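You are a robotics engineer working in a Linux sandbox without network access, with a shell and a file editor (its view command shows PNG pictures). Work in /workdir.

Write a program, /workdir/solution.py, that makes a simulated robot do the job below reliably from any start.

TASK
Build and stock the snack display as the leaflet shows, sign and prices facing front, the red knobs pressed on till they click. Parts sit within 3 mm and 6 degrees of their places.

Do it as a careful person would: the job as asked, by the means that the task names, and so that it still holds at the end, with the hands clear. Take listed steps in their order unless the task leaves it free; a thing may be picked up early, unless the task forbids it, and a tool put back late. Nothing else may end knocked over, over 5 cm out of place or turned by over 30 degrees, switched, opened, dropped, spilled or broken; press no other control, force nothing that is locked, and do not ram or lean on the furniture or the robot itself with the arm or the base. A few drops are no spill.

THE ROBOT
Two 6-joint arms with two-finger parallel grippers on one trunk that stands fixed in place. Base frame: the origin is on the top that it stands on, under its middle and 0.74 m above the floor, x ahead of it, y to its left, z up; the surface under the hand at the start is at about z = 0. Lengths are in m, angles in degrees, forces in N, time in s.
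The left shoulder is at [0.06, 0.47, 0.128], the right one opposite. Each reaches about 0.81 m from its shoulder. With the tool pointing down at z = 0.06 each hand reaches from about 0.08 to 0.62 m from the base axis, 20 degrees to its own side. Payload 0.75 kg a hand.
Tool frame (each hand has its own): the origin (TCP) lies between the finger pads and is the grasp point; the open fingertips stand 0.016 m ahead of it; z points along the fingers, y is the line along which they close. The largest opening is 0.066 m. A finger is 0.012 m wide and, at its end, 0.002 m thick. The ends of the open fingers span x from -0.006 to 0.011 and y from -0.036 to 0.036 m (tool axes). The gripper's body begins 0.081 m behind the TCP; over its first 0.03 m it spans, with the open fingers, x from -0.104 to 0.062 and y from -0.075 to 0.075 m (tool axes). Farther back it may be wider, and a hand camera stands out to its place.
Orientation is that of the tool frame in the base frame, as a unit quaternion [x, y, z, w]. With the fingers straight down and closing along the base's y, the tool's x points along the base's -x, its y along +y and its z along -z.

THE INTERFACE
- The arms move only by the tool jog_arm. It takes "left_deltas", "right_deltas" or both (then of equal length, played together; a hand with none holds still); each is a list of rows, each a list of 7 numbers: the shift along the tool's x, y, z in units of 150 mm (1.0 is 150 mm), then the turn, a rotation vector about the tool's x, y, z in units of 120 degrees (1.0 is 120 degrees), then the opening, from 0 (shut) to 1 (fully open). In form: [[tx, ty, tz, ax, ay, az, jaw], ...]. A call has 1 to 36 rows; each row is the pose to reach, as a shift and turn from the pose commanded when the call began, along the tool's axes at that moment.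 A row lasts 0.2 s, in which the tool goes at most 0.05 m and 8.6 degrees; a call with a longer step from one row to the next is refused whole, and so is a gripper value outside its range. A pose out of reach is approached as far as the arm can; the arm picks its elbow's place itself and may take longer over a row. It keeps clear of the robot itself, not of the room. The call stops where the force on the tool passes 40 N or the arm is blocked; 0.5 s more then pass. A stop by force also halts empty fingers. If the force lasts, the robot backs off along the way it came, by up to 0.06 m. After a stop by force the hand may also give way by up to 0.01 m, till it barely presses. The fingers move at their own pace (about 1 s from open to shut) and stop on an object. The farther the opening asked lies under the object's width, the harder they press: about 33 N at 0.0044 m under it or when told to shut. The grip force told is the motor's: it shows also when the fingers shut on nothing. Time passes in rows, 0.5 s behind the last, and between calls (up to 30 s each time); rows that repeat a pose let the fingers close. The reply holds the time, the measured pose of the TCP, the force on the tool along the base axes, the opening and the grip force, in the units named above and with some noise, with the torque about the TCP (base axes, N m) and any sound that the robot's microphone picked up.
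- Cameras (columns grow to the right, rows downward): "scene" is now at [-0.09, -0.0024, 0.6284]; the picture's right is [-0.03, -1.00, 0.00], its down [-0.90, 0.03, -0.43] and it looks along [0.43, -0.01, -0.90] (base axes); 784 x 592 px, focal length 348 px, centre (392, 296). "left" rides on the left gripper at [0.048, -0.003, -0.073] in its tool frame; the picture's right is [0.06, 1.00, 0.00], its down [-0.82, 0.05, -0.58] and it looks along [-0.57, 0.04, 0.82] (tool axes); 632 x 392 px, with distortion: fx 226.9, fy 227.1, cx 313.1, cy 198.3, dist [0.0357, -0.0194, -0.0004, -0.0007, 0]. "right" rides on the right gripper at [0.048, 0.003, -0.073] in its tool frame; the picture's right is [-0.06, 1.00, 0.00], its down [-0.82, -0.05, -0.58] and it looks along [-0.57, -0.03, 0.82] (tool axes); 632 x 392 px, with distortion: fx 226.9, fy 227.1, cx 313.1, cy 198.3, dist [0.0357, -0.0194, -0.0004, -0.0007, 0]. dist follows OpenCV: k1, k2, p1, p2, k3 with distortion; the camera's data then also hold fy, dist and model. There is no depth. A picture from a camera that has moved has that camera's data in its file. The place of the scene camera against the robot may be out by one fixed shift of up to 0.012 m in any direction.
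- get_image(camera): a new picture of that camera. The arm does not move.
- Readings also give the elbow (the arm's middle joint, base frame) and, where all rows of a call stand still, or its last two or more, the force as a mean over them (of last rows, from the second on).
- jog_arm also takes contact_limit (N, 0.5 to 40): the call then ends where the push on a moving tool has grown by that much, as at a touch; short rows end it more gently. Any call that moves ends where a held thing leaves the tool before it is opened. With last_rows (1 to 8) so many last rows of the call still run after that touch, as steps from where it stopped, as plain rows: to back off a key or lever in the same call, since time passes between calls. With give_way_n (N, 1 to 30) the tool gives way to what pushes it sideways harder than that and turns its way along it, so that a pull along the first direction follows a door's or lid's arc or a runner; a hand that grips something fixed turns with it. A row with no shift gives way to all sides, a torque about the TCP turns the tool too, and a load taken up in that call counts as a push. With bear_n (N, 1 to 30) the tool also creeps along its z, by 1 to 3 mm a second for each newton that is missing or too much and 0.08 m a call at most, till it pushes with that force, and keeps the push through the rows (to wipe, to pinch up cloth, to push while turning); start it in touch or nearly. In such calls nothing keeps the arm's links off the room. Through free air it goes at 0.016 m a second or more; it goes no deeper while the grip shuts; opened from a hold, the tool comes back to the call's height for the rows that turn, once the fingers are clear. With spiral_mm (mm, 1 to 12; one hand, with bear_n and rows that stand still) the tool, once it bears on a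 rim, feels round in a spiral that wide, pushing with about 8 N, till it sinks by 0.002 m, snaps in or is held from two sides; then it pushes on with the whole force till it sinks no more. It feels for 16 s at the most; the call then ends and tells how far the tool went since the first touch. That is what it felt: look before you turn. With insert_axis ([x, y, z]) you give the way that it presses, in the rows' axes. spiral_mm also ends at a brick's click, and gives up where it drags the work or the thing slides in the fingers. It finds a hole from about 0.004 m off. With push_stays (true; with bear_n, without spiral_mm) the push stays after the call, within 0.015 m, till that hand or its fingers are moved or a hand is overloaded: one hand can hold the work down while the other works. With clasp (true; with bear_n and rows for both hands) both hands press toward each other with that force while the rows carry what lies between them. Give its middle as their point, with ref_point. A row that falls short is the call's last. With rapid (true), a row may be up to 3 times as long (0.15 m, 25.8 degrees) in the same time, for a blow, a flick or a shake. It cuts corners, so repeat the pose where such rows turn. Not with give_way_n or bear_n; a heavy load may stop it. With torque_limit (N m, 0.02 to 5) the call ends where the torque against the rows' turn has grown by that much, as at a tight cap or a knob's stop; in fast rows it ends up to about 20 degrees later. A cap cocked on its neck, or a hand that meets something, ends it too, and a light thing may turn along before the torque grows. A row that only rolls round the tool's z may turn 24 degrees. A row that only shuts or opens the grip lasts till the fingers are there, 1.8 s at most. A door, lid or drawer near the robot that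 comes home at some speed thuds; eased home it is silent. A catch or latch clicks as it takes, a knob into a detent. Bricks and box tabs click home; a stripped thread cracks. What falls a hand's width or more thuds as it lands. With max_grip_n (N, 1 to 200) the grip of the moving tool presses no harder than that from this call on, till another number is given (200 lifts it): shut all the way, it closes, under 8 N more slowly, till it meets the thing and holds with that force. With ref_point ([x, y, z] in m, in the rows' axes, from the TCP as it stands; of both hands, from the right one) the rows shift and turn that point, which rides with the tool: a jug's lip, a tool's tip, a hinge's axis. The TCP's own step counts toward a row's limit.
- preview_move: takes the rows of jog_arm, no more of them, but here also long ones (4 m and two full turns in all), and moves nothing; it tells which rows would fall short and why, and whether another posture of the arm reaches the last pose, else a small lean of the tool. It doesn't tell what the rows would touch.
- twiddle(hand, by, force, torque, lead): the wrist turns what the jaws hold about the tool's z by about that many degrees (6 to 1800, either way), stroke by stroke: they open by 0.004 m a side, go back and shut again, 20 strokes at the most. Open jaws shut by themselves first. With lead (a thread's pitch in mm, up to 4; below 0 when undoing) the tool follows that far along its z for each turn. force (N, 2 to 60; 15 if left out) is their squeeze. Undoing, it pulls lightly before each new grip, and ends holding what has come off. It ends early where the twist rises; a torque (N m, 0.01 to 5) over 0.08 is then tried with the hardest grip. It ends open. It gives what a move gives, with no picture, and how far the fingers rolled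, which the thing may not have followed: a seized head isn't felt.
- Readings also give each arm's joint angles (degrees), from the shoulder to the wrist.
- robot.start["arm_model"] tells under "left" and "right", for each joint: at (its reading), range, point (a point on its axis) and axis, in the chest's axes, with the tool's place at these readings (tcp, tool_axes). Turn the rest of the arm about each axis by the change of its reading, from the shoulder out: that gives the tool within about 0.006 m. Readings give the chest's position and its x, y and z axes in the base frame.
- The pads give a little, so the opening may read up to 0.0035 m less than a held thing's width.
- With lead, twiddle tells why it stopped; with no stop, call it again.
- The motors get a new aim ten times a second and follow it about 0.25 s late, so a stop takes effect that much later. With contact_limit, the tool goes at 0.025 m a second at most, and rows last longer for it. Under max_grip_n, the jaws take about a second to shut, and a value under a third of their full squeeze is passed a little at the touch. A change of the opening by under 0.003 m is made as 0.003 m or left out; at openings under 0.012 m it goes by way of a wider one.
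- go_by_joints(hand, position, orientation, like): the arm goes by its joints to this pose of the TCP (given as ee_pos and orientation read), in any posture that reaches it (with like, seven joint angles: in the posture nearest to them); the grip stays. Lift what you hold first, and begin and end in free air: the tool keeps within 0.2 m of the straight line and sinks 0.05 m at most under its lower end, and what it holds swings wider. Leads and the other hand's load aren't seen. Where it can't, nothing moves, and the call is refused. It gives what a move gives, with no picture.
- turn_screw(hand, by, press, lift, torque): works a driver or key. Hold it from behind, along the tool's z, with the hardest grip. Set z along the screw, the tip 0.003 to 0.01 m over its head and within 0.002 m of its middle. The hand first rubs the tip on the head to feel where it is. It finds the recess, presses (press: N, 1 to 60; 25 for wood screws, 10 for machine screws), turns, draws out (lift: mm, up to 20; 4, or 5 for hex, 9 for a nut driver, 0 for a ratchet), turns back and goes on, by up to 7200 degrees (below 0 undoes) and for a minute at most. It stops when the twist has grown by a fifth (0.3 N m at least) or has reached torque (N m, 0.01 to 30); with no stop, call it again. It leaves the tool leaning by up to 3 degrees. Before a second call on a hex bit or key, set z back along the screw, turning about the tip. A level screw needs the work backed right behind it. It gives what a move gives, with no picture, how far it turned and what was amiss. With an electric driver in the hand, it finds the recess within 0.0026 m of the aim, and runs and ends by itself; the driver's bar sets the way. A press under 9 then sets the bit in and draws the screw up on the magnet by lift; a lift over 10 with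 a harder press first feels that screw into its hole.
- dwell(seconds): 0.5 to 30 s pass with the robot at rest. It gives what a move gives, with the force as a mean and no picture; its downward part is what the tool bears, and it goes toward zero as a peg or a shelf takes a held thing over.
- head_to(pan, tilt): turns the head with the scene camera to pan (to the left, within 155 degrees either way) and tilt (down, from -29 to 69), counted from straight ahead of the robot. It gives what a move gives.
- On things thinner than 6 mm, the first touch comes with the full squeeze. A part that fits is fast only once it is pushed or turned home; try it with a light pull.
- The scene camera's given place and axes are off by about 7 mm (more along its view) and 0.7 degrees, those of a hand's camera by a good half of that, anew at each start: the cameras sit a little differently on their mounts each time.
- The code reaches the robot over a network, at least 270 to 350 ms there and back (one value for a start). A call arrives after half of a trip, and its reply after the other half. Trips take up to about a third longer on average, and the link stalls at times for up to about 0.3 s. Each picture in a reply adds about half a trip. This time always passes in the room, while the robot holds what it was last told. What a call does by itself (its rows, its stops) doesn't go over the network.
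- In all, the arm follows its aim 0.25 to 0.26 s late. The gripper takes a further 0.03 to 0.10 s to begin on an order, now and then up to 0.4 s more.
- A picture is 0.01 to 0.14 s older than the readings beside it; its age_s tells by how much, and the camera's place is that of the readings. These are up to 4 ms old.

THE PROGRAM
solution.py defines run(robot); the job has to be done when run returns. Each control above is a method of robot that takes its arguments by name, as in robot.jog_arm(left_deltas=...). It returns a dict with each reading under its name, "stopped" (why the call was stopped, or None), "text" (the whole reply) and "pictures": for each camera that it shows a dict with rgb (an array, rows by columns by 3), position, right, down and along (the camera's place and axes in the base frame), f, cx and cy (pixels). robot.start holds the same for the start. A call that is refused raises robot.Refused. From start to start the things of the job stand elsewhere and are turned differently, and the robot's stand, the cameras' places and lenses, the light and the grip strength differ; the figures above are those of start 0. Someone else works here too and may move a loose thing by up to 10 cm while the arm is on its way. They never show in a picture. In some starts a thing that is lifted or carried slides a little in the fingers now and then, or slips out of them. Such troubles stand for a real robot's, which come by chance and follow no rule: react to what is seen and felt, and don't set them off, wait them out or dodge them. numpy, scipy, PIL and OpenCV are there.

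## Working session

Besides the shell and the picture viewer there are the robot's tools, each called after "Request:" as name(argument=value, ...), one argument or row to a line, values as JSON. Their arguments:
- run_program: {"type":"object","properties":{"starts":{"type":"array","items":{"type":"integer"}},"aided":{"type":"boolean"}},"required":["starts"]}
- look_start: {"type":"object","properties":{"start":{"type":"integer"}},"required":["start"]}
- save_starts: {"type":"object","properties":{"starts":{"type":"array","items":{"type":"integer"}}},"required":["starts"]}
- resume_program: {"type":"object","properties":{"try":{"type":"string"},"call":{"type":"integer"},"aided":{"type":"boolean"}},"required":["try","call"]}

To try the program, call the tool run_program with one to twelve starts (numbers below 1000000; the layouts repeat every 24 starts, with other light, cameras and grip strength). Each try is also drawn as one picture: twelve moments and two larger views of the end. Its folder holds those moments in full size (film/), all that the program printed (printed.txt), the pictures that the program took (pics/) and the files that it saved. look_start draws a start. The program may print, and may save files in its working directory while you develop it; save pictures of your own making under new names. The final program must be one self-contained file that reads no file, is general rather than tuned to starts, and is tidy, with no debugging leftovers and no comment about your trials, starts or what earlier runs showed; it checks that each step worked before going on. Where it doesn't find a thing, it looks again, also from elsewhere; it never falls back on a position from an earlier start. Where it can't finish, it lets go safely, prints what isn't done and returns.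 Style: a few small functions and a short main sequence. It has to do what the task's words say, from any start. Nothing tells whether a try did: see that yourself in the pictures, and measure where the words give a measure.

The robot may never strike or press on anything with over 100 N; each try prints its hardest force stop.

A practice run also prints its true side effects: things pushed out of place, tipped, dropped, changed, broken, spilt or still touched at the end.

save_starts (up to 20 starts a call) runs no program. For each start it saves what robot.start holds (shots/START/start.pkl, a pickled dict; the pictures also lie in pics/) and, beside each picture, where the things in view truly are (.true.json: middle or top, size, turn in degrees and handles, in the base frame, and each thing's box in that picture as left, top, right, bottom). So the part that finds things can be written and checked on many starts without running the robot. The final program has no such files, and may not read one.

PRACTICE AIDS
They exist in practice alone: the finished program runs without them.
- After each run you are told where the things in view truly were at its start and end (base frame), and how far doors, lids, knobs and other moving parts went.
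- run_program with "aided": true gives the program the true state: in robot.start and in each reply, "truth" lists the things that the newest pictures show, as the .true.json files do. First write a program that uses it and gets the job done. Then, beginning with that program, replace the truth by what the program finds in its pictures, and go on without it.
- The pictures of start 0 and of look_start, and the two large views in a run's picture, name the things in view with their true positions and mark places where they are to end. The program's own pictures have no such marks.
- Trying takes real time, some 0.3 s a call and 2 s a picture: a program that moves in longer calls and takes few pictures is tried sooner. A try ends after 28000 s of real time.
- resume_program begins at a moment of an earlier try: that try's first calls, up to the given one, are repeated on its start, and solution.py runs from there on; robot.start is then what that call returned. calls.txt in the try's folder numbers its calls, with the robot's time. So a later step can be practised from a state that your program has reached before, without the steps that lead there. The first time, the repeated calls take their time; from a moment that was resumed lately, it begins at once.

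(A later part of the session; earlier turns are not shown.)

```bash
cd /workdir && cat src/f_plan.py
```

```text
# ---------------------------------------------------------------- planning: grips, places to regrip, and ways between them

LIFT, PICK_PLAY, PUT_PLAY, REGRIP = 35 * MM, 7 * MM, 2.5 * MM, 2.5
ALIKE = {kind: spin(Z, np.arange(0, 360, 360 if kind in PRINTS else 180 if shape.turns else 7.5) * DEG) for kind, shape in SHAPES.items()}


class Grip:
    """A pose of the tool on a part, with the fingers' opening there, and how far back they are clear of the part."""

    def __init__(self, kind, pose, width, cost):
        self.pose, self.width, self.cost = pose, width, cost
        points = carry(inv(pose), SHAPES[kind].points)
        between = abs(points[:, X] - 2 * MM) < 10 * MM - 0.3 * points[:, Z].clip(-0.06, 0)
        self.back = np.clip(26 * MM - points[between, Z].min(), 25 * MM, 60 * MM)
        self.sound = np.all(Room([(inv(pose), b) for b in SHAPES[kind].blocks]).gaps(PALM_BALLS[:, :3]) > PALM_BALLS[:, 3] + 4 * MM)


def hold(width, spots, ahead, headings, leans, cost=0.0, best=0, blind=99):
    """Grips that pinch the spots (x, z) with the fingers' point ahead of the TCP.

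    With a lean above 0 the camera is on top, and from the lean called blind on it cannot see the part's foot.
    """
    return [(shift(x * MM, 0, z * MM) @ spin(Z, heading * DEG) @ spin(Y, np.pi + lean * DEG) @ shift(-2 * MM, 0, -ahead * MM),
             width * MM, cost + ((lean - best) / 50) ** 2 + 3 * (lean >= blind)) for x, z in spots for heading in headings for lean in leans]


def both(x, z):
    return [(-x, z), (x, z)]


LEANS, SLIGHT = range(-60, 61, 10), range(-30, 31, 10)
HOLDS = {
    'mast': hold(18, [(0, 75), (0, 100), (0, 130)], 0, [0], range(40, 91, 10), best=60)
            + hold(18, [(0, 130)], 0, [0], range(-70, -39, 10), 2, best=-50) + hold(12, [(0, 195)], 0, [0], LEANS, 8),
    'header': hold(6, [(0, 40)], 0, [0, 180], LEANS) + hold(6, both(35, 40), 0, [0, 180], LEANS, 0.3) + hold(6, both(65, 40), 0, [0, 180], LEANS, 1),
    'knob': hold(27, [(0, 18.5)], 3, [0], range(-30, 61, 10), best=-10, blind=10) + hold(27, [(0, 18.5)], 3, [0], (-60, -50, -40), 3, best=-10),
    'riser': hold(28, [(0, 30)], 3, [0], LEANS),
    'shelf': hold(40, [(0, 16)], 5, [0], LEANS) + hold(40, both(33, 16), 5, [0], LEANS, 0.3) + hold(40, both(66, 16), 5, [0], LEANS, 3)
             + hold(13, both(33, 20), 8, [90], SLIGHT, 1) + hold(27.5, both(106.25, 20), 8, [90], SLIGHT, 4),
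    'bag': hold(52, [(0, 45), (0, 56)], 5, [90], LEANS, blind=20) + hold(52, [(0, 68)], 8, [90], LEANS, 0.5, blind=20)
           + hold(26, [(0, 33)], 5, [0], LEANS, 0.7, blind=10) + hold(3.3, [(0, 76.5)], 11, [0], range(-50, 51, 10), 6, blind=10),
    'tag': hold(36, [(0, 25)], 8, [90, 270], LEANS, blind=20) + hold(36, [(0, 27)], 11, [90, 270], range(-15, 11, 5), 0.5)
           + hold(14, [(0, 25)], 8, [0, 180], LEANS, 0.3),
}
# Shallow grips, for parts that lie on their sides.
HOLDS['mast'] += hold(18, [(0, 100), (0, 130)], 10, [0], (-70, -60, 50, 60, 70, 80, 90), 4, best=60)
HOLDS['knob'] += hold(27, [(0, 18.5)], 8, [0], (-60, -40, -20, 20, 40, 50), 4)
HOLDS['tag'] += hold(36, [(0, 22)], 13, [90, 270], (-60, -50, 40, 50), 3)


def opening_for(width, play):
    return min(width + 2 * play, OPENING)


class Room:
    """The blocks that a moving arm has to keep clear of."""

    def __init__(self, placed):
        blocks = np.array([b for _, b in placed])
        self.frames = inv(np.array([T for T, _ in placed]) @ shift(*blocks[:, :3].T)).astype(np.float32)
        self.halves, self.radii = blocks[:, None, 3:6].astype(np.float32), blocks[:, 6:].astype(np.float32)

    @classmethod
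    def of(cls, world, but=()):
        placed = [(np.eye(4), b) for b in BODY_BLOCKS] + [(part.pose(), b) for part in world.known(but) for b in part.shape.blocks]
        return cls(placed + [leaflet_block(world)] if world.leaflet else placed)

    def distances(self, points, chosen):
        beyond = abs(carry(self.frames[chosen], points.astype(np.float32))) - self.halves[chosen]
        x, y, z = beyond[..., X] + self.radii[chosen], beyond[..., Y] + self.radii[chosen], beyond[..., Z]
        flat = np.hypot(x.clip(0), y.clip(0)) + np.minimum(np.maximum(x, y), 0) - self.radii[chosen]
        return np.hypot(flat.clip(0), z.clip(0)) + np.minimum(np.maximum(flat, z), 0)

    def gaps(self, points):
        """How far each point is from the nearest block, as long as that is under 0.08 m."""
        flat = points.reshape(-1, 3)
        middle = flat.mean(0)
        near = self.distances(middle[None], slice(None))[:, 0] < norm(flat - middle).max() + 0.08
        return self.distances(flat, near).min(0, initial=1).reshape(points.shape[:-1])


def arm_gaps(room, side, q, width, floor=0.0):
    """The least gap of the palm and links, and that of the fingers."""
    middles, radii = arm_balls(side, q, width)
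    gaps = [np.minimum(room.gaps(middles[..., k, :]), middles[..., k, Z] - floor) - radii[k] for k in (PALM, FINGERS, LINKS)]
    return np.minimum(gaps[0].min(-1), gaps[2].min(-1)), gaps[1].min(-1)


def widest_play(world, side, part, grip):
    """How far the fingers can open where they stand, and still back out freely."""
    room, q = Room.of(world, [part]), inverse(side, world.tools[side].pose() @ shift(z=-np.linspace(0, grip.back, 4)))
    plays = [play for play in np.arange(3, 9) * MM if arm_gaps(room, side, q, opening_for(grip.width, play))[1].min() > 1.5 * MM]
    return max(plays, default=PUT_PLAY)


def strain(q):
    """Grows towards the ends of the joints' ranges, and has no end beyond them."""
    near = np.exp(-np.minimum(q - JOINT_LOW, JOINT_HIGH - q).clip(-AT_A_PINCH) / (np.array([3, 5, 10, 10, 8, 10]) * DEG)).sum(-1)
    return np.where(within_limits(q), near, np.inf)


BODY, SHYNESS = Room([(np.eye(4), b) for b in BODY_BLOCKS]), 13 * MM
GRIPS = {kind: [grip for grip in (Grip(kind, *entry) for entry in entries) if grip.sound] for kind, entries in HOLDS.items()}


class Use:
    """How a hand takes or leaves a part at a place: with which grip, from which side of the part, and at what cost."""

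    def __init__(self, side, grip, turn=None, cost=np.inf):
        self.side, self.grip, self.turn, self.cost = side, grip, turn, cost


def readings(world, side, T):
    tool = world.tools[side]
    return inverse(side, T) - tool.offsets(tool.q)


def rate(world, room, part, place, side, grip, rise=LIFT, play=PICK_PLAY):
    """The best way to use a grip at a place: free and easy on the joints, also on the ways back and up."""
    T = place @ ALIKE[part.kind] @ grip.pose
    stations = np.stack([T, T @ shift(z=-grip.back / 2), T @ shift(z=-grip.back), shift(z=rise / 2) @ T, shift(z=rise) @ T], 1)
    q = readings(world, side, stations)
    costs = strain(q).max(1) + np.where(np.ptp(q, axis=1).max(1) < 60 * DEG, 0, np.inf)
    chosen = np.argsort(costs)[:np.isfinite(costs).sum()][:24]
    if not len(chosen):
        return Use(side, grip)
    palm, tips = (gaps.min(1) for gaps in arm_gaps(room, side, inverse(side, stations[chosen]), opening_for(grip.width, play)))
    own = np.minimum(*arm_gaps(BODY, side, q[chosen, :4:3], opening_for(grip.width, play), -1)).min(1) - SHYNESS
    crowding = np.exp(-abs(palm) / (10 * MM)) + np.exp(-abs(tips) / (2 * MM)) + np.exp(-own.clip(-8 * MM) / (5 * MM))
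    costs = np.where((palm > 3 * MM) & (tips > 0), costs[chosen] + 3 * crowding, np.inf)
    return Use(side, grip, ALIKE[part.kind][chosen[costs.argmin()]], costs.min())


def guess(world, room, part, places, side, grip):
    """Roughly what rate would find at each of many places; a few balls stand for the arm."""
    q = readings(world, side, places[:, None] @ ALIKE[part.kind][::1 + len(ALIKE[part.kind]) // 8] @ grip.pose)
    costs = strain(q) + 0.3 * RANDOM.random(q.shape[:-1])
    q, costs = q[np.arange(len(q)), costs.argmin(1)], costs.min(1)
    if (reached := np.isfinite(costs)).any():
        middles, radii = arm_balls(side, q[reached], grip.width)
        gaps = np.minimum(room.gaps(middles[:, COARSE]), middles[:, COARSE, Z]) - radii[COARSE]
        costs[reached] += 3 * np.exp(-gaps.min(1).clip(-25 * MM) / (10 * MM))
    return costs


# The half sizes of what enters (mm), how far the part is tipped about y and x as it does, and how far it keeps off the wall (mm; below 0 over a pin).
ROUND = [(1, 0), (0.7, 0.7), (0, 1)]
TIPS = {'mast': (12, 12, 12 * np.array(ROUND), 1.5), 'header': (6, 6, [(0, 17)], -1.4), 'knob': (6, 6, 16 * np.array(ROUND), -1.5),
        'riser': (3, 3, 10 * np.array(ROUND), -0.5), 'shelf': (3, 3, [(0, 9)], -0.5), 'bag': (26, 13, [(5, 11)], 1.8), 'tag': (18, 7, [(7, 15)], 1.5)}
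HEIGHTS = np.array([9, 4.5, 2, -1, -3.5, -6, -9])


def entry(kind, x, y):
    """A way into a seat, as poses over its mouth: the lowest point dips in beside the wall, leans on it, and the part rights itself."""
    half_x, half_y, _, margin = TIPS[kind]
    boxy = kind in ('bag', 'tag')
    tip = np.interp(HEIGHTS, [-9, 4.5, 9], [0, 1.5, 1.7]) * DEG
    aside = margin * np.interp(HEIGHTS, [-9, -4, 0, 4.5, 9], [0, 0.8, -1, -2.5, -2.5])[:, None] * (np.sign if boxy else unit)(np.array([x, y]))
    drop = tip * norm(np.array([half_x * x, half_y * y])) * (1.4 if boxy else 1)
    return shift(*aside.T * MM, (HEIGHTS + drop + (kind == 'knob') * (HEIGHTS > -5) * 2) * MM) @ motion(np.outer(tip, [0, 0, 0, -y, x, 0]))


def best_entries(world, side, part, width, place):
    """Entries that are easy on the joints, turn none of them back, and keep clear; place gives the hand's poses for them."""
    room, rated = Room.of(world, [part]), []
    top = part.shape.outline[part.shape.outline[:, Z] > 20 * MM]
    tips = sorted({(s * x, t * y) for x, y in TIPS[part.kind][2] for s in (-1, 1) for t in (-1, 1)})
    for (x, y), scale in itertools.product(tips, (1, 0.6, 0.2)):
        way = entry(part.kind, x * scale, y * scale)
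        poses = place(way)
        q = readings(world, side, poses)
        if within_limits(q).all():
            palm, pads = arm_gaps(room, side, inverse(side, poses), width)
            near = min(pads.min(), room.gaps(carry(poses[:3] @ part.local, top)).min() if part.kind != 'header' else 1)
            steps = np.diff(q[:5], axis=0)
            wavering = Arm.SLACK / DEG @ np.exp(-(steps * np.sign(steps.sum(0))).min(0).clip(0) / (0.2 * DEG))
            rated.append((strain(q).max() + 3 * np.exp(-palm.min() / (10 * MM)) + 3 * np.exp(-near / (2 * MM)) + wavering - 3 * scale, way))
    if not rated:
        raise Trouble(f'the {side} arm cannot tip the {part} into its place')
    rated.sort(key=lambda option: option[0])
    return [way for cost, way in rated[:4] if cost < rated[0][0] + 1.5]


class Move:
    """One hand takes the part, and leaves it at its seat or at a spot on the table."""

    def __init__(self, cost, take, leave, spot=None):
        self.cost, self.side, self.grip, self.pick_turn, self.put_turn, self.spot = cost, take.side, take.grip, take.turn, leave.turn, spot


def cheapest(options):
    return min(options, key=lambda option: option.cost)


def wear(part, side, grip):
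    """The cost of a grip for being like those that have failed on the part."""
    return sum(count * np.exp(-norm(step_of(inv(failed.pose) @ grip.pose)) / 0.3) for (hand, failed), count in part.tried.items() if hand == side)


def ways_to_take(world, room, part):
    takes = [rate(world, room, part, part.pose(), side, grip) for side in SIDES for grip in GRIPS[part.kind]]
    for take in takes:
        take.cost += 0.3 * take.grip.cost + wear(part, take.side, take.grip)
    return takes


def plan_move(world, part, goal, rise, later=None):
    """The next move that gets a part to its goal, by way of a free spot on the table if no one grip suits both ends.

    With later, the room as it will be at the part's turn, the move ends at a spot where the part can wait for that.
    """
    room = Room.of(world, [part])
    takes = ways_to_take(world, room, part)
    leaves = [rate(world, later or room, part, goal, take.side, take.grip, rise, PUT_PLAY) for take in takes]
    for leave in leaves:
        leave.cost = 2 * leave.cost + 0.7 * leave.grip.cost + wear(part, leave.side, leave.grip)
    if np.isinf(cheapest(leaves).cost):
        raise Trouble(f'no hand can bring the {part} to its place')
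    if np.isinf(cheapest(takes).cost):
        raise Trouble(f'no hand can take the {part}')
    best = cheapest(Move(np.inf if later else take.cost + leave.cost, take, leave) for take, leave in zip(takes, leaves))
    for _ in range(4):
        if best.cost > cheapest(takes).cost + cheapest(leaves).cost + REGRIP + 1.5:
            best = cheapest([best] + regrips(world, (room, later or room), part, takes, leaves))
        if best.cost < FAR_FETCHED:
            break
    if np.isinf(best.cost):
        raise Trouble(f'there is no room to grip the {part} anew')
    return best


FAR_FETCHED = 50


def regrips(world, rooms, part, takes, leaves):
    """Moves to free spots, each with the cost of going on from there; a spot that leads no further is a last resort."""
    spots, ends = free_spots(world, rooms, part), []
    for room, uses in zip(rooms, (takes, leaves)):
        uses = sorted((use for use in uses if np.isfinite(use.cost)), key=lambda use: use.cost)[:60]
        ends.append((uses, np.array([use.cost + guess(world, room, part, spots, use.side, use.grip) for use in uses])))
    detour = FAR_FETCHED + 20 * norm(spots[:, :3, 3] - world.plinth.middle())
    hopes = ends[0][1].min(0) + np.minimum(ends[1][1].min(0), detour) + RANDOM.exponential(0.5, len(spots))
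    moves = []
    for k in np.argsort(hopes)[:min(14, np.isfinite(hopes).sum())]:
        best = []
        for room, (uses, costs) in zip(rooms, ends):
            rated = [(uses[i], rate(world, room, part, spots[k], uses[i].side, uses[i].grip)) for i in np.argsort(costs[:, k] + RANDOM.random(len(uses)))[:7]]
            best.append(min(((far.cost + here.cost, far, here) for far, here in rated), key=lambda entry: entry[0]))
        moves.append(Move(best[0][0] + REGRIP + min(best[1][0], detour[k]), *best[0][1:], spots[k]))
    return moves


def plan_rest(world, part, takes, shun=None):
    """A move that leaves a part upright on the table, well away from the point to shun."""
    room, moves = Room.of(world, [part]), []
    spots = free_spots(world, [room], part)
    if shun is not None:
        spots = spots[norm(spots[:, :3, 3] - shun) > 0.2]
    for take in takes:
        costs = guess(world, room, part, spots, take.side, take.grip) + RANDOM.random(len(spots))
        for spot in spots[np.argsort(costs)[:25]]:
            leave = rate(world, room, part, spot, take.side, take.grip)
            moves.append(Move(take.cost + leave.cost, take, leave, spot))
    if not any(np.isfinite(move.cost) for move in moves):
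        raise Trouble(f'there is no room to put the {part} down')
    return cheapest(moves)


def make_room(world, part):
    """Returns a loose neighbour that makes a part hard to take, with a move that gets it out of the way."""
    def effort(*gone):
        return cheapest(ways_to_take(world, Room.of(world, [part, *gone]), part)).cost

    def distance(other):
        return norm(carry(other.pose(), other.shape.outline) - part.middle()).min()

    near = sorted((other for other in world.loose() if other not in (part, world.plinth) and distance(other) < 0.18), key=distance)
    if (now := effort()) > 6 and effort(*near) < now - 2:
        for other in sorted(near, key=effort):
            takes = sorted(ways_to_take(world, Room.of(world, [other]), other), key=lambda take: take.cost)
            with contextlib.suppress(Trouble):
                return other, plan_rest(world, other, takes[:5], part.middle())
    return None


def free_spots(world, rooms, part, count=400):
    """Upright poses of the part on the table with free room around it, drawn mostly from where both arms reach."""
    grid = free_table(world, 0.01)
    grid = grid[(grid[:, X] > 0.05) & (grid[:, X] < 0.6) & (abs(grid[:, Y]) < 0.44)]
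    grid = grid[np.argsort(abs(grid[:, Y]) - RANDOM.gumbel(0, 0.1, len(grid)))[:4 * count]]
    spots = shift(*grid.T) @ spin(Z, RANDOM.uniform(0, 2 * np.pi, len(grid)))
    foot = part.shape.outline[part.shape.outline[:, Z] < 8 * MM][::2]
    return spots[np.min([room.gaps(carry(spots, foot)) for room in rooms], (0, 2)) > 15 * MM][:count]


def viewpoints(world, side, target, count, toward=None):
    """Easy, free poses of the hand, well apart, from which its camera sees a point ahead of the fingers."""
    turns = spin(Z, RANDOM.uniform(0, 2 * np.pi, 600)) @ spin(Y, np.pi + RANDOM.uniform(-50, 40, 600) * DEG)
    T = shift(*target) @ turns @ shift(x=-0.005, z=-RANDOM.uniform(0.045, 0.175, 600) - world.floor())
    q = inverse(side, T)
    T, q = T[strain(q) < 0.7], q[strain(q) < 0.7]
    clear = np.minimum(*arm_gaps(Room.of(world), side, q, OPENING, world.floor())) > 45 * MM if len(q) else []
    T, q, chosen = T[clear], q[clear], []
    costs = strain(q) + 0.2 * norm(q - world.tools[side].q) + 3 * norm(T[:, :3, 3] - target) + 2 * (1 + T[:, Z, Z])
    if toward is not None:
        costs += 4 * np.maximum(0, 0.65 - abs(unit((T @ world.cameras[side].local)[:, :3, 3] - target) @ toward))
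    for _ in range(min(count, len(q))):
        chosen.append(costs.argmin())
        costs = costs + 3 * np.exp(-norm(q - q[chosen[-1]]) / (45 * DEG))
    return T[chosen]


class Route:
    """Finds a way through the joints' space that keeps the arm and its load clear of everything."""

    def __init__(self, world, side, width, load=None, barred=(), floor=0.0):
        self.side, self.width, self.floor, self.room = side, width, floor, Room.of(world, [load])
        self.offsets = world.tools[side].offsets(world.tools[side].q)
        self.barred, self.margin = np.reshape(barred, (-1, 6)) + self.offsets, 25 * MM
        self.cargo = carry(load.local, load.shape.outline) if load else None

    def gaps(self, q):
        """For each posture, the least gap to the things in the room, and the height over the floor."""
        middles, radii = arm_balls(self.side, q, self.width)
        middles, radii = middles[:, :LINKS.stop], radii[:LINKS.stop]
        gaps, heights = (self.room.gaps(middles) - radii).min(1), (middles[..., Z] - radii).min(1)
        if self.cargo is not None:
            points = carry(forward(self.side, q), self.cargo)
            gaps, heights = np.minimum(gaps, self.room.gaps(points).min(1)), np.minimum(heights, points[..., Z].min(1) + min(self.floor, 0.03))
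        return np.c_[gaps, heights - self.floor]

    def free(self, a, b):
        q = np.linspace(a, b, 2 + int(abs((b - a) * [1, 1, 0.9, 0.5, 0.5, 0.3]).sum() / (2.2 * DEG)))
        if np.any(norm(q[:, None] - self.barred) < self.berths):
            return False
        for some in (q[len(q) // 2:][:1], *np.array_split(q, 1 + len(q) // 12)):
            tips = forward(self.side, some)[:, :3, 3]
            needed = np.min([gap + 0.25 * norm(tips - end)[:, None] - 0.002 for end, gap in self.ends], 0).clip(None, self.margin)
            if np.any(self.gaps(some) < needed):
                return False
        return True

    def way_out(self, q):
        """The straight way from a posture till the hand is well clear: upward with a load, else back along the fingers."""
        direction = -forward(self.side, q)[:3, Z] if self.cargo is None else np.eye(3)[Z]
        path = inverse(self.side, shift(*np.outer(np.arange(0, 0.14, 0.01), direction).T) @ forward(self.side, q))
        easy = excess(path[1:] - self.offsets) < max(0, excess(q - self.offsets) + 0.5 * DEG)
        path = path[:np.argmin(np.r_[True, easy & (abs(np.diff(path, axis=0)).max(1) < 12 * DEG), False])]
        gaps = self.gaps(path).clip(None, 0.8 * self.margin)
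        marks = gaps[:np.argmax(np.r_[np.any(gaps < gaps[0].clip(None, 4 * MM) - 2 * MM, 1), True])] @ [1, 0.3]
        return list(path[:1 + np.argmax(marks > marks.max() - MM)])

    def detour(self, trees):
        """A random posture near those that the trees have reached, or between them; mostly higher and drawn in."""
        start, goal = (tree[int(len(tree) * RANDOM.random() ** 2)][-1] for tree in trees)
        while True:
            share = RANDOM.choice([0, 1, RANDOM.random()])
            q = start + share * (goal - start)
            if RANDOM.random() < 0.5:
                q = inverse(self.side, shift(*RANDOM.normal([0, 0.02 * SIDES[self.side], 0.07], 0.05)) @ forward(self.side, q))
            else:
                q = q + RANDOM.normal([0, -14, 0, 0, 0, 0], [10, 12, 15, 15, 15, 15]) * DEG
            if within_limits(q := np.minimum(q - self.offsets, JOINT_HIGH - 0.5 * DEG)):
                return q + self.offsets

    def shorten(self, path):
        for k in range(len(path) - 2, 0, -1):
            if self.free(path[k - 1], path[k + 1]):
                del path[k]
        return path

    def between(self, start, goal):
        """Grows a tree from each end till they meet, with less margin the longer that takes; returns the waypoints after start."""
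        self.ends = [(forward(self.side, q)[:3, 3], self.gaps(q[None])[0]) for q in (start, goal)]
        self.berths = (0.8 * np.minimum(norm(self.barred - start), norm(self.barred - goal))).clip(None, 20 * DEG)
        if self.free(start, goal):
            return [goal]
        trees, found = ([[start]], [[goal]]), []
        for attempt in range(1200):
            q, joined, self.margin = self.detour(trees), [], np.interp(attempt, [150, 900], [25 * MM, 9 * MM])
            for tree in trees:
                nearest = sorted(tree, key=lambda branch: length(branch + [q]) + norm(branch[-1] - q))[:3]
                joined.append(next((branch for branch in nearest if self.free(branch[-1], q)), None))
                tree += [joined[-1] + [q]] if joined[-1] else []
            if all(joined):
                found.append(joined[0] + [q] + joined[1][::-1])
            if len(found) > 2 or (found and attempt > 40):
                return self.shorten(min(found, key=length))[1:]
        raise Trouble(f'the {self.side} arm finds no free way')


def length(path):
    return norm(np.diff(path, axis=0)).sum()
```

```bash
cd /workdir && cat src/d_vision.py; cat dev/log.py
```

```text
# ---------------------------------------------------------------- pictures, and the fit of an outline to them

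TABLE_RGB, TABLE_HUE = np.array([178, 130, 85], np.float32), 51
# Each colour as ramps (rises from, to; falls from, to) over hue in degrees, chroma and log brightness.
ANY = (-1e4, -1e3, 1e3, 1e4)
TINTS = {
    'pink': ((-60, -45, -10, 0), (0.25, 0.5, 1.4, 1.7), ANY),
    'red': ((-12, -4, 18, 30), (0.65, 1.0, 8, 9), ANY),
    'yellow': ((60, 68, 92, 100), (0.6, 0.9, 8, 9), ANY),
    'green': ((100, 112, 155, 170), (0.25, 0.45, 8, 9), ANY),
    'blue': ((180, 195, 245, 260), (0.1, 0.3, 8, 9), ANY),
    'white': (ANY, (-2, -1, 0.16, 0.26), (4.65, 4.95, 8, 9)),
    'black': (ANY, (-2, -1, 0.16, 0.28), (0, 1, 4.8, 5.1)),
    'dark': (ANY, ANY, (0, 1, 4.3, 4.7)),
    'tan': ((54, 60, 78, 88), (0.18, 0.3, 0.75, 1.0), (4.0, 4.4, 8, 9)),
    'table': ((28, 38, 54, 59), (0.2, 0.3, 0.65, 0.8), (3.9, 4.3, 8, 9)),
}


def ramp(values, a, b, c, d):
    return np.clip(np.minimum((values - a) / (b - a), (d - values) / (d - c)), 0, 1)


def hue_chroma_light(rgb):
    log = np.log(rgb + 8)
    a, b = log[..., 0] - log[..., 1] - 0.02, log[..., 1] - log[..., 2] - 0.05
    return (np.arctan2(b, a) / DEG + 90) % 360 - 90, np.hypot(a, b), log.max(-1)


def wooden(rgb, around, leeway, darkest=4.3):
    hue, chroma, light = hue_chroma_light(rgb)
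    return (abs(hue - around) < leeway) & (abs(chroma - 0.46) < 0.22) & (light > darkest)


def balance(rgb, history):
    """The gains that give the table its usual colour, kept near those of the camera's earlier pictures."""
    gain = np.median(history or [np.ones(3)], 0)
    for leeway in (18, 9):
        wood = wooden(rgb * gain, TABLE_HUE, leeway, 4.75) & (rgb[..., 0] < 245)
        if wood.mean() > 0.12:
            gain = TABLE_RGB / np.median(rgb[wood], 0)
    if wood.mean() > 0.2 or not history:
        history.append(gain)
    change = np.log(gain / np.median(history, 0))
    return np.float32(np.median(history, 0) * np.exp(change[1].clip(-0.25, 0.25) + (change - change[1]).clip(-0.05, 0.05)))


def table_hue(rgb):
    """The hue of the table near each pixel, which drifts with the light."""
    hue, around = hue_chroma_light(rgb)[0], TABLE_HUE
    for leeway in (13, 8, 7):
        wood = wooden(rgb, around, leeway).astype(np.float32)
        around = (cv2.GaussianBlur(wood * hue, (0, 0), 8) + 0.02 * TABLE_HUE) / (cv2.GaussianBlur(wood, (0, 0), 8) + 0.02)
    return around


def lookup(image, pixels):
    """Interpolates an image at a table of pixels."""
    pixels = pixels.astype(np.float32)
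    return cv2.remap(image, pixels[..., 0], pixels[..., 1], cv2.INTER_LINEAR, borderMode=cv2.BORDER_REPLICATE)


def pose_of_picture(data):
    return pose(Rotation.from_matrix(np.array([data['right'], data['down'], data['along']]).T), data['position'])


class View:
    """What a camera can show."""

    def __init__(self, data, camera):
        self.camera, self.focal, self.centre = camera, data['f'], np.array([data['cx'], data['cy']])
        self.size, self.covered = np.array(data['rgb'].shape[1::-1]), np.zeros(data['rgb'].shape[:2], np.uint8)

    def project(self, points):
        return self.centre + self.focal * points[..., :2] / np.maximum(points[..., 2:], 0.01)

    def shows(self, pixels, border=5):
        inside = np.all((pixels > border) & (pixels < self.size - 1 - border), -1)
        column, row = np.moveaxis(np.where(inside[..., None], pixels, 0).round().astype(int), -1, 0)
        return inside & (self.covered[row, column] == 0)


class Picture(View):
    """An undistorted picture, balanced so that the table has its usual colour."""

    def __init__(self, data, camera):
        super().__init__(data, camera)
        rgb, self.cache = data['rgb'], {}
        if 'dist' in data:
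            lens, plain = (np.array([[self.focal, 0, data['cx']], [0, fy, data['cy']], [0, 0, 1]]) for fy in (data['fy'], self.focal))
            maps = cv2.initUndistortRectifyMap(lens, np.array(data['dist']), None, plain, rgb.shape[1::-1], cv2.CV_32FC1)
            rgb = cv2.remap(rgb, *maps, cv2.INTER_CUBIC, borderMode=cv2.BORDER_REPLICATE)
        rgb = cv2.GaussianBlur(rgb.astype(np.float32), (0, 0), 0.7)
        small = cv2.resize(rgb, None, fx=0.25, fy=0.25, interpolation=cv2.INTER_AREA)
        gain = balance(small, camera.gains)
        self.rgb = rgb * gain
        hue, chroma, light = hue_chroma_light(cv2.GaussianBlur(self.rgb, (0, 0), 0.7))
        drift = cv2.resize(table_hue(small * gain), tuple(self.size)) - TABLE_HUE
        self.colours = hue - drift * (abs(hue - 60) < 30), chroma, light
        ray = unit(TABLE_RGB)
        self.vivid = 2 * self.rgb - (self.rgb @ ray)[..., None] * ray

    def tint(self, colour):
        """How much each pixel looks like the colour."""
        if colour not in self.cache:
            self.cache[colour] = np.prod([ramp(v, *r) for v, r in zip(self.colours, TINTS[colour])], 0).astype(np.float32)
        return self.cache[colour]

    def softened(self, colour, scale):
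        if (colour, scale) not in self.cache:
            self.cache[colour, scale] = cv2.GaussianBlur(np.dstack([self.vivid, self.tint(colour)]), (0, 0), 0.5 * scale)
        return self.cache[colour, scale]


def contrast(a, b):
    """Colour difference, as it would be in good light."""
    return norm(a - b) * 200 / (70 + (a + b).sum(-1) / 6)


def behind(planes, eye, points, margin):
    """Which points a convex solid, grown by margin, hides from the eye."""
    slope = (points - eye) @ planes[:, :3].T + 1e-12
    share = (planes[:, 3] + margin - planes[:, :3] @ eye) / slope
    return np.where(slope < 0, share, 0).max(1).clip(0) < np.where(slope > 0, share, 1).min(1).clip(None, 1)


class Outline:
    """The points of a shape's edges that a picture can show, with their pixels and outward normals."""

    def __init__(self, picture, shape, M, screens=(), gap=3.0):
        eye = inv(M)[:3, 3]
        facing = (shape.normals * (eye - shape.points)[:, None]).sum(-1) > 0
        rim = facing[:, 0] != facing[:, 1]
        k = np.nonzero(rim | (facing.all(1) & shape.sharp))[0]
        seen = carry(M, shape.points[k])
        along = picture.project(seen + shape.steps[k] @ M[:3, :3].T) - picture.project(seen)
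        walked = np.floor(np.cumsum(np.minimum(norm(along) / gap, 1)))
        keep = (np.diff(walked, prepend=0) > 0) & (seen[:, Z] > 0.02)
        k, seen, along = k[keep], seen[keep], along[keep]
        keep = np.ones(len(k), bool)
        for planes in shape.planes:
            keep &= ~behind(planes, eye, shape.points[k], -0.2 * MM)
        self.whole = max(keep.sum(), 1)
        keep &= picture.shows(picture.project(seen))
        for planes, N, margin in screens:
            keep[keep] = ~behind(planes, N[:3, 3], carry(N, seen[keep]), margin)
        k, seen, along = k[keep], seen[keep], along[keep]
        self.points, self.pixels, self.outer = shape.points[k], picture.project(seen), rim[k] & shape.painted[k]
        across = unit(along)[:, ::-1] * [1, -1]
        outward = picture.project(seen + MM * shape.normals[k].sum(1) @ M[:3, :3].T) - self.pixels
        self.normals = across * np.where((across * outward).sum(1) < 0, -1, 1)[:, None]
        ray = np.c_[self.normals, -(self.normals * seen[:, :2]).sum(1) / seen[:, Z]] * picture.focal / seen[:, 2:] @ M[:3, :3]
        self.slopes = np.c_[ray, np.cross(self.points, ray)]
        if not shape.turns:
            self.slopes[:, 5] = 0

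    def __len__(self):
        return len(self.points)


def agreement(picture, colour, outline, poses, scale):
    """For each pose, how well the outline lies on edges that have the part's colour inside."""
    pixels = picture.project(carry(poses, outline.points))
    inner, outer = (lookup(picture.softened(colour, scale), pixels + s * (scale + 0.4) * outline.normals) for s in (-1, 1))
    edge = contrast(inner[..., :3], outer[..., :3])
    edge /= edge + 30
    marks = np.where(outline.outer, edge * (0.3 + 0.7 * inner[..., 3]) + 0.6 * (inner[..., 3] - outer[..., 3]), 0.8 * edge)
    return np.where(picture.shows(pixels, 2), marks, 0.25).mean(-1)


def search(picture, shape, colour, M, cov, screens, draws=500):
    """Narrows a cloud of poses, drawn from the doubt about M, down on the best agreement; returns the step from M."""
    values, vectors = np.linalg.eigh(cov)
    root = vectors * np.sqrt(values.clip(0))
    mean, spread = np.zeros(6), np.eye(6) * 2.0
    for _ in range(7):
        outline = Outline(picture, shape, M @ motion(root @ mean), screens, 4.0)
        if len(outline) < 8:
            break
        scatter = np.median(norm(outline.slopes @ root @ np.linalg.cholesky(spread)))
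        if scatter < 0.6:
            break
        cloud = RANDOM.multivariate_normal(mean, spread, draws, method='cholesky')
        thickness = picture.focal * 2 * np.median(shape.blocks[:, 3:5].min(1)) / norm(carry(M, outline.points)).mean()
        scale = int(2 ** np.clip(np.round(np.log2(min(scatter / 2.5, thickness / 4))), 0, 3))
        marks = agreement(picture, colour, outline, M @ motion(cloud @ root.T), scale) - 0.004 * (cloud ** 2).sum(1)
        best = cloud[np.argsort(-marks)[:draws // 25]]
        weights = np.linspace(1, 0.1, len(best)) ** 2
        mean = np.average(best, 0, weights)
        spread = 1.3 * np.cov(best.T, aweights=weights) + 0.06 * spread
    return root @ mean


def nearest_edges(picture, outline, reach):
    """How far along its normal each outline point finds an edge, and how clear that is."""
    offsets = np.arange(-reach - 1.5, reach + 1.6, 0.5)
    lines = outline.pixels[:, None] + offsets[:, None] * outline.normals[:, None]
    beside = (outline.normals[:, ::-1] * [1, -1])[:, None]
    profile = sum(lookup(picture.vivid, lines + k * beside) for k in (-1, 0, 1)) / 3
    rise = norm(profile[:, 4:] - profile[:, :-4])
    before, here, after = rise[:, :-2], rise[:, 1:-1], rise[:, 2:]
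    strength = contrast(profile[:, 5:-1], profile[:, 1:-5]) * (here >= before) * (here > after)
    at = np.arange(len(outline)), (strength / (strength + 25) * np.exp(-0.5 * (offsets[3:-3] / (0.6 * reach)) ** 2)).argmax(1)
    between = (before[at] - after[at]) / (before[at] - 2 * here[at] + after[at] - 1e-6)
    return offsets[3:-3][at[1]] + 0.25 * between.clip(-1, 1), ((strength[at] - 5) / 15).clip(0, 1)


class Fit:
    """The pose near M in which a shape's outline matches a picture, and what that tells beyond the prior."""

    NOISE, SWELL, FLOOR = 0.7, 0.3, doubt(0.12, 0.12, 0.08, 0.08)

    def __init__(self, picture, shape, colour, M, cov, screens=(), draws=500):
        self.step = search(picture, shape, colour, M, cov, screens, draws) if draws else np.zeros(6)
        self.edges = self.shown = self.count = self.merit = 0
        for reach in (4, 3, 2, 2):
            self.outline = outline = Outline(picture, shape, M @ motion(self.step), screens)
            if len(outline) < 8:
                return
            weights = self.settle(outline, *nearest_edges(picture, outline, reach), reach, cov)
        self.pose = M @ motion(self.step)
        self.count, self.shown, self.edges = len(outline), len(outline) / outline.whole, weights.mean()
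        inside = lookup(picture.tint(colour), (outline.pixels - 2 * outline.normals)[None])[0]
        self.paint = inside[outline.outer].mean() if outline.outer.any() else 0.5
        self.surprise = self.step @ np.linalg.solve(cov + np.linalg.inv(self.information + 1e-3 * np.eye(6)), self.step)
        self.merit = self.edges - 0.004 * self.surprise

    def settle(self, outline, distances, clarity, reach, cov):
        """Robust least squares on the edges; all outer edges may swell together, as blur and glare make them."""
        slopes = np.c_[outline.slopes, outline.outer]
        aims = distances + outline.slopes @ self.step
        swell = 0.0
        for _ in range(5):
            weights = clarity / (1 + ((aims - slopes @ np.r_[self.step, swell]) / (0.45 * reach)) ** 2) ** 2
            H, b = (slopes.T * weights) @ slopes / self.NOISE ** 2, (slopes.T * weights) @ aims / self.NOISE ** 2
            H[6, 6] += self.SWELL ** -2
            information, pull = H[:6, :6] - np.outer(H[6, :6], H[6, :6]) / H[6, 6], b[:6] - H[6, :6] * b[6] / H[6, 6]
            self.step = cov @ np.linalg.solve(np.eye(6) + information @ cov, pull)
            swell = (b[6] - H[6, :6] @ self.step) / H[6, 6]
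        damping = np.linalg.inv(np.eye(6) + information @ self.FLOOR)
        self.information, self.pull = damping @ information, damping @ pull
        return weights


# ---- development only
import gzip, os, pickle, sys, time, traceback, functools
np.set_printoptions(suppress=True, linewidth=200, precision=2)
DEV = dict(calls=0, t=0.0, shots=0, job=None)


class Pick(pickle.Pickler):
    def persistent_id(self, o):
        if isinstance(o, type) and globals().get(o.__name__) is o and o.__module__ == Job.__module__: return ('cls', o.__name__)
        if o is DEV.get('robot'): return ('robot', 0)
        if isinstance(o, Shape): return next((('shape', k) for k, s in SHAPES.items() if s is o), None)
        if isinstance(o, Fit): return ('none', 0)


class Unpick(pickle.Unpickler):
    def persistent_load(self, p):
        return {'cls': lambda: globals()[p[1]], 'robot': lambda: DEV.get('robot'), 'shape': lambda: SHAPES[p[1]], 'none': lambda: None}[p[0]]()


class Counted:
    def __init__(self, robot): self.__dict__.update(robot=robot, start=robot.start, Refused=robot.Refused)

    def __getattr__(self, name):
        def call(**k):
            r = getattr(self.robot, name)(**k); DEV['calls'] += 1; DEV['t'] = r.get('time', DEV['t'])
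            if name == 'get_image': DEV['raw'] = r['pictures'][k['camera']]
            if name not in ('get_image', 'preview_move'):
                with open('replies.txt', 'a') as f: f.write('#%d %s %s %s\n' % (DEV['calls'], name, {a: (len(b) if 'deltas' in a else b) for a, b in k.items()}, {a: b for a, b in r.items() if a not in ('text', 'pictures', 'truth')}))
                extra = {a: b for a, b in r.items() if b and a not in ('text', 'pictures', 'truth', 'time') and not a.startswith(('left_', 'right_', 'chest', 'head', 'left joints', 'right joints'))}
                if extra: say('   reply', str(extra)[:150])
            return r
        return call


def say(*a):
    with open('log.txt', 'a') as f: print('%4d %6.1f' % (DEV['calls'], DEV['t']), *a, file=f)


def six(T): x = step_of(T); return np.r_[x[:3] / MM, x[3:] / DEG].round(1)


def gripname(m):
    G = m.grip.pose; p = (G @ shift(x=2 * MM))[:3, 3] / MM
    return '%s w%d@%d,%d lean%d cost%.1f%s' % (m.side, m.grip.width / MM + .5, round(p[0]), round(p[2]), round(np.arctan2(G[2, 0], -G[2, 2]) / DEG), m.cost, '' if m.spot is None else ' to %s' % m.spot[:2, 3])


def wrap(cls, name, before=None, after=None):
    if not hasattr(cls, name): return
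    f = getattr(cls, name)

    @functools.wraps(f)
    def g(*a, **k):
        if before: before(*a, **k)
        try: r = f(*a, **k)
        except Trouble as t:
            if not getattr(t, 'said', 0): t.said = 1; say('TROUBLE in', name, ':', t)
            raise
        if after: after(r, *a, **k)
        return r
    setattr(cls, name, g)


def tracked(verdicts, w, p, subjects=()):
    DEV['shots'] += 1; k = 2 if p.camera.parent else 1
    im = cv2.resize(np.clip(p.rgb[:, :, ::-1], 0, 255).astype('u1'), None, fx=k, fy=k, interpolation=cv2.INTER_CUBIC)
    for a in w.known():
        for u in Outline(p, a.shape, inv(p.camera.pose()) @ a.pose(), w.screens(p, a)).pixels:
            cv2.circle(im, tuple(np.round((u + .5) * k - .5).astype(int)), 0, {False: (0, 0, 255), None: (255, 0, 255)}.get(verdicts.get(a), (255, 255, 0) if a.colour != 'white' else (255, 0, 0)), -1)
    cv2.imwrite('o%04d.jpg' % DEV['calls'], im)
    fits = DEV.pop('fits', {})
    say('   look', *['%s:%s' % (str(a).replace(' ', '_'), 'unseen' if a not in verdicts else '%s(e%.2f p%.2f s%.0f n%d d%.1f/%.1f)' % (('ok' if verdicts[a] else 'NO') + 'W' * fits[a].wide, fits[a].edges, fits[a].paint, fits[a].surprise, fits[a].count, norm(fits[a].step[:3]) / MM, norm(fits[a].step[3:]) / DEG)) for a in w.parts if (a in subjects and p.camera.parent) or (verdicts.get(a) is False and (a.parent or not p.camera.parent))])


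def before_track(w, p, subjects=()):
    if os.path.exists('/workdir/dev/KEEP'):
        with gzip.open('w%04d.pkl' % DEV['calls'], 'wb', 1) as f: Pick(f).dump((w, {k: v for k, v in DEV.get('raw', {}).items() if k != 'rgb'}, p.camera, list(subjects)))


def keep_state(job, seat):
    say('=====', seat.name)
    with gzip.open('state%04d.pkl' % DEV['calls'], 'wb', 1) as f: Pick(f).dump(job)


wrap(World, 'track', before_track, tracked)
wrap(World, 'fit', None, lambda r, w, p, a: (setattr(r, 'wide', DEV.get('nth', 0)), 'nth' in DEV and DEV.update(nth=DEV['nth'] + 1), DEV.setdefault('fits', {}).__setitem__(a, r)))
wrap(World, 'thorough_fit', lambda *a: DEV.update(nth=0), lambda r, w, p, a: (DEV.pop('nth'), DEV['fits'].__setitem__(a, r)))
wrap(World, 'print_vote', None, lambda r, w, p, a: r and say('   vote', a, round(r, 2)))
wrap(Job, 'install', keep_state)
def things(j): say('   missing:', *[str(p) for p in j.world.parts if not p.known], '| loose:', *['%s%s' % (str(p).replace(' ', '_'), (p.middle() / MM).round().astype(int).tolist()) for p in j.world.loose()])
def probed(i, *h): say('   probed', six(motion(i.where())).tolist(), 'F', i.arm.reply[i.arm.side + '_contact_force'], *h)
def fwrap(name, after):
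    f = globals()[name]
    def g(*a, **k):
        r = f(*a, **k); after(r, *a, **k); return r
    globals()[name] = g
wrap(Job, 'begin', None, lambda r, j: (things(j), [say('   faults', s, (a.tool.offsets(a.tool.q) / DEG).round(1)) for s, a in j.arms.items()]))
wrap(Job, 'recover', lambda j: say('recover'))
wrap(Job, 'leans', None, lambda r, j, p: r and say('   LEANS', six(inv(j.sign.home(j.world)) @ j.sign.part.pose())))
wrap(Job, 'search', lambda j, p: say('search', p))
wrap(Job, 'glance', lambda j: say('glance'))
fwrap('detect', lambda r, w, p, a, *_: DEV['calls'] > 7 and say('   detect', a, round(r, 2), (a.middle() / MM).round(), 'up', a.pose()[2, :3].round(1)))
fwrap('sits', lambda r, p, home: say('   sits', six(inv(home) @ p.pose()), r))
wrap(Job, 'pick', lambda j, a, p, m: say('pick', p, (p.middle() / MM).round(), gripname(m)), lambda r, j, a, p, m: say('   in hand', six(m.grip.pose @ p.local)))
wrap(Job, 'prepare', lambda j: (keep_state(j, Seat('prepare', '', [], 0)), say('   leaflet', j.world.leaflet and (on_table(j.world.cameras['scene'].view, j.world.leaflet[0])[:, :2].ravel().round(3).tolist(), round(j.world.leaflet[1] / DEG)))))
wrap(Insertion, 'come_over', None, lambda r, i: probed(i, 'came over'))
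wrap(Job, 'set_down', lambda *a: say('set down'))
wrap(Job, 'leave', lambda j, a, p, s: say('leave; in hand', six(a.grip.pose @ inv(a.tool.pose()) @ p.pose())))
wrap(Insertion, 'run', lambda i: (DEV.update(ins=i), say('insert', six(i.way[1]))))
wrap(Insertion, 'line_up', None, lambda r, i, *_: probed(i, 'lined up', r))
wrap(Insertion, 'roll_in', lambda i: DEV.update(roll=[]), lambda r, i: (say('   roll', *DEV.pop('roll')), probed(i, 'rolled', r)))
wrap(Arm, 'step', None, lambda r, a, *_, **k: 'roll' in DEV and DEV['roll'].append(str(six(motion(DEV['ins'].where()))[:3].tolist()).replace(' ', '')))
wrap(Insertion, 'sink', None, lambda r, i: probed(i, 'sunk', r))
wrap(Arm, 'press', None, lambda r, a, f, *_: probed(DEV['ins'], 'pressed', f))
wrap(Arm, 'fingers', lambda a, *_, **k: DEV.update(T0=a.tool.pose()), lambda r, a, w, *_, **k: say('   grip %.1f -> %.1f' % (w / MM, r / MM), a.reply[a.side + '_finger_force'], 'tool moved', ((a.tool.pose() - DEV['T0'])[:3, 3] / MM).round(1)))
wrap(Arm, 'approach', lambda *a, **k: DEV.update(c0=DEV['calls']), lambda r, a, T, *w, **k: say('   approached', six(inv(T) @ a.tool.pose()), 'in', DEV['calls'] - DEV['c0']))
for n in ('travel', 'must_follow'): wrap(Arm, n)
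final_run = run


def run(robot):
    DEV['robot'] = robot = Counted(robot); t0 = time.process_time()
    for f in ('log.txt', 'replies.txt'): open(f, 'w')
    try:
        resume = open('/workdir/dev/RESUME').read().split() if os.path.exists('/workdir/dev/RESUME') else None
        if resume:
            DEV['calls'] = int(resume[1]); job = Unpick(gzip.open('/workdir/runs/%s/state%04d.pkl' % (resume[0], DEV['calls']), 'rb')).load()
            job.sign = job.seats[2]; job.build(); job.finish()
        else: final_run(robot)
    except Trouble as t: print('TROUBLE', t)
    except Exception: say(traceback.format_exc()); print(traceback.format_exc()[-300:])
    say('end; cpu %.0f' % (time.process_time() - t0))


def keep_follow(arm, path, *a, **k): DEV['f0'] = (arm.tool.q.copy(), arm.aim.copy(), np.array(path).reshape(-1, 6)[-4:].copy())
def kept_follow(r, arm, path, *a, **k):
    with open('follows.pkl', 'ab') as f: pickle.dump((DEV['calls'], arm.side, str(arm.load), a, k, *DEV['f0'], arm.tool.q.copy(), arm.aim.copy(), r), f)
wrap(Arm, 'follow', keep_follow, kept_follow)
```

```bash
cd /workdir && export OMP_NUM_THREADS=1 && cat exp/bags.py && python exp/bags.py 027 bag | head -120
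```

```text
import sys,re,glob,numpy as np
rows=[];picks=[]
for d in sorted(sum((glob.glob(f'/workdir/runs/{r}_*') for r in sys.argv[1].split(',')),[])):
    L=open(d+'/log.txt').read().split('\n'); grip=None; roll=None; le=None
    for i,l in enumerate(L):
        if m:=re.search(r' pick (.*?) \[.*\] (\w+) (w\S+) lean(-?\d+)',l): grip=(m[1].split()[-1],m[3],int(m[4])); name=m[1].replace(' ','_'); le=None; pre=True
        if grip and pre and (m:=re.search(name+r':(ok|NO)(W*)\(e([\d.]+) p\S+ s(\d+) n(\d+) d([\d.]+)/([\d.]+)',l)): le=m.groups()
        if grip and 'grip 0.0' in l: pre=False
        if grip and (m:=re.search(r'   in hand \[(.*)\]',l)): picks.append((d[-11:],l.split()[0],grip,le,np.array(m[1].split(),float)))
        if '   roll [' in l: roll=[eval(x) for x in re.findall(r'\[.*?\]',l)]
        if m:=re.search(r'probed (\[.*?\]) F.* rolled True',l): rz=eval(m[1]); j=i
        if m:=re.search(r'probed (\[.*?\]) F.* sunk (\w+)',l):
            piv=[re.search(name+r':\w+\(.*? d([\d.]+)/([\d.]+)',x) for x in L[j:i] if 'look' in x]
            rows.append((d[-11:],l.split()[0],grip,roll[-1][2],roll[-1][2]-roll[-2][2],rz[2],eval(m[1]),m[2]=='True',[float(p[2]) for p in piv if p]))
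kind=sys.argv[2]
R=[r for r in rows if r[2][0]==kind]
print(len(R),'sinks; ok',sum(r[7] for r in R))
print('ok: rolled z',np.percentile([r[5] for r in R if r[7]],[0,10,50,90,95,100]),'last step',np.percentile([r[4] for r in R if r[7]],[0,10,50,90,95,100]).round(1),'pivot',np.percentile([max(r[8]+[0]) for r in R if r[7]],[50,75,90,95,100]), 'stages',np.bincount([len(r[8]) for r in R if r[7]]))
for r in R:
    if not r[7] or max(r[8]+[0])>7: print(r[0],r[1],r[2][1:],'cmd z',r[3],'step %.1f'%r[4],'seen z',r[5],'->',r[6],r[7],r[8])
print('poor picks')
for p in picks:
    if p[3] and (float(p[3][2])<.55 or (p[2][0] in('bag','tag','shelf','header') and abs(p[4][[3,5]]).max()>4)): print(*p)
print(len(picks))
from collections import Counter
print(Counter(p[2][1].split('@')[0]+'@'+p[2][1].split(',')[1] for p in picks if p[2][0]==kind))
73 sinks; ok 67
ok: rolled z [-13.5  -10.9   -9.    -6.82  -5.38  -4.2 ] last step [-9.1 -5.7 -4.5 -3.2 -2.4  0.3] pivot [0.3  0.8  1.2  1.67 6.  ] stages [ 0 62  5]
027_start49 562 ('w52@0,76', -20) cmd z -4.6 step -1.3 seen z -4.7 -> [0.5, -3.6, -5.3, -13.4, -0.5, 0.1] False [12.0, 19.6, 12.6]
027_start50 666 ('w52@0,76', -20) cmd z -6.6 step -3.8 seen z -7.3 -> [4.4, -1.6, -2.8, -1.4, -0.5, -3.7] False [9.4, 4.6]
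027_start50 676 ('w52@0,76', -20) cmd z -7.3 step -5.1 seen z -7.9 -> [2.3, 7.5, -22.5, 6.2, -1.3, 0.4] False [6.2]
027_start50 693 ('w52@0,76', -20) cmd z -7.1 step -0.7 seen z -7.5 -> [-0.8, -2.1, -9.2, -5.3, -0.1, 0.1] False [8.4, 6.3]
027_start50 705 ('w52@0,76', -20) cmd z -8.7 step -4.5 seen z -9.1 -> [3.0, -0.9, -8.9, -5.6, 0.1, -0.5] False [4.3, 6.2]
027_start53 349 ('w52@0,61', -20) cmd z -4.5 step -0.7 seen z -4.3 -> [1.4, -12.0, -1.9, -28.1, 1.0, -0.1] False [18.6, 29.0]
poor picks
027_start50 628 ('bag', 'w52@0,76', -20) ('ok', 'W', '0.45', '11', '147', '6.9', '1.7') [-0.9  3.5  4.2 -7.3  0.5 11. ]
256
Counter({'w52@61': 25, 'w52@75': 24, 'w52@76': 21, 'w52@60': 7, 'w3@86': 4, 'w52@74': 3, 'w26@37': 3, 'w52@73': 2, 'w3@85': 1, 'w52@49': 1, 'w26@36': 1, 'w52@59': 1, 'w52@50': 1, 'w52@48': 1})
```

```bash
cd /workdir && cat exp/lg.sh; ls runs | tail -30; grep -n "=====" runs/027_start53/log.txt | tail -12
```

```text
#!/bin/bash
# lg.sh RUN from-pattern [lines]
sed -n "/===== $2/,\$p" /workdir/runs/$1/log.txt | grep -v "vote\|File\|\^\^\|r = f\|approached\|backed" | sed 's/probed //; s/, / /g; s/   */ /g' | cut -c1-${4:-170} | head -${3:-60}
021_start1
021_start2
022_start36
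022_start37
022_start38
022_start39
022_start40
022_start41
022_start42
022_start43
022_start44
022_start45
022_start46
022_start47
023_start42
024_start42
025_start42
026_start42
027_start48
027_start49
027_start50
027_start51
027_start52
027_start53
027_start54
027_start55
027_start56
027_start57
027_start58
027_start59
289: 277  589.7 ===== upper shelf
332: 320  678.5 ===== upper green bag
373: 363  775.7 ===== upper green bag
416: 411  877.7 ===== upper pink bag
459: 463  989.5 ===== upper blue bag
473: 470 1008.0 ===== upper blue bag
488: 477 1023.0 ===== upper blue bag
501: 484 1038.9 ===== upper blue bag
514: 491 1053.5 ===== upper blue bag
528: 498 1068.2 ===== upper blue bag
541: 505 1084.2 ===== upper blue bag
554: 512 1100.1 ===== upper blue bag
```

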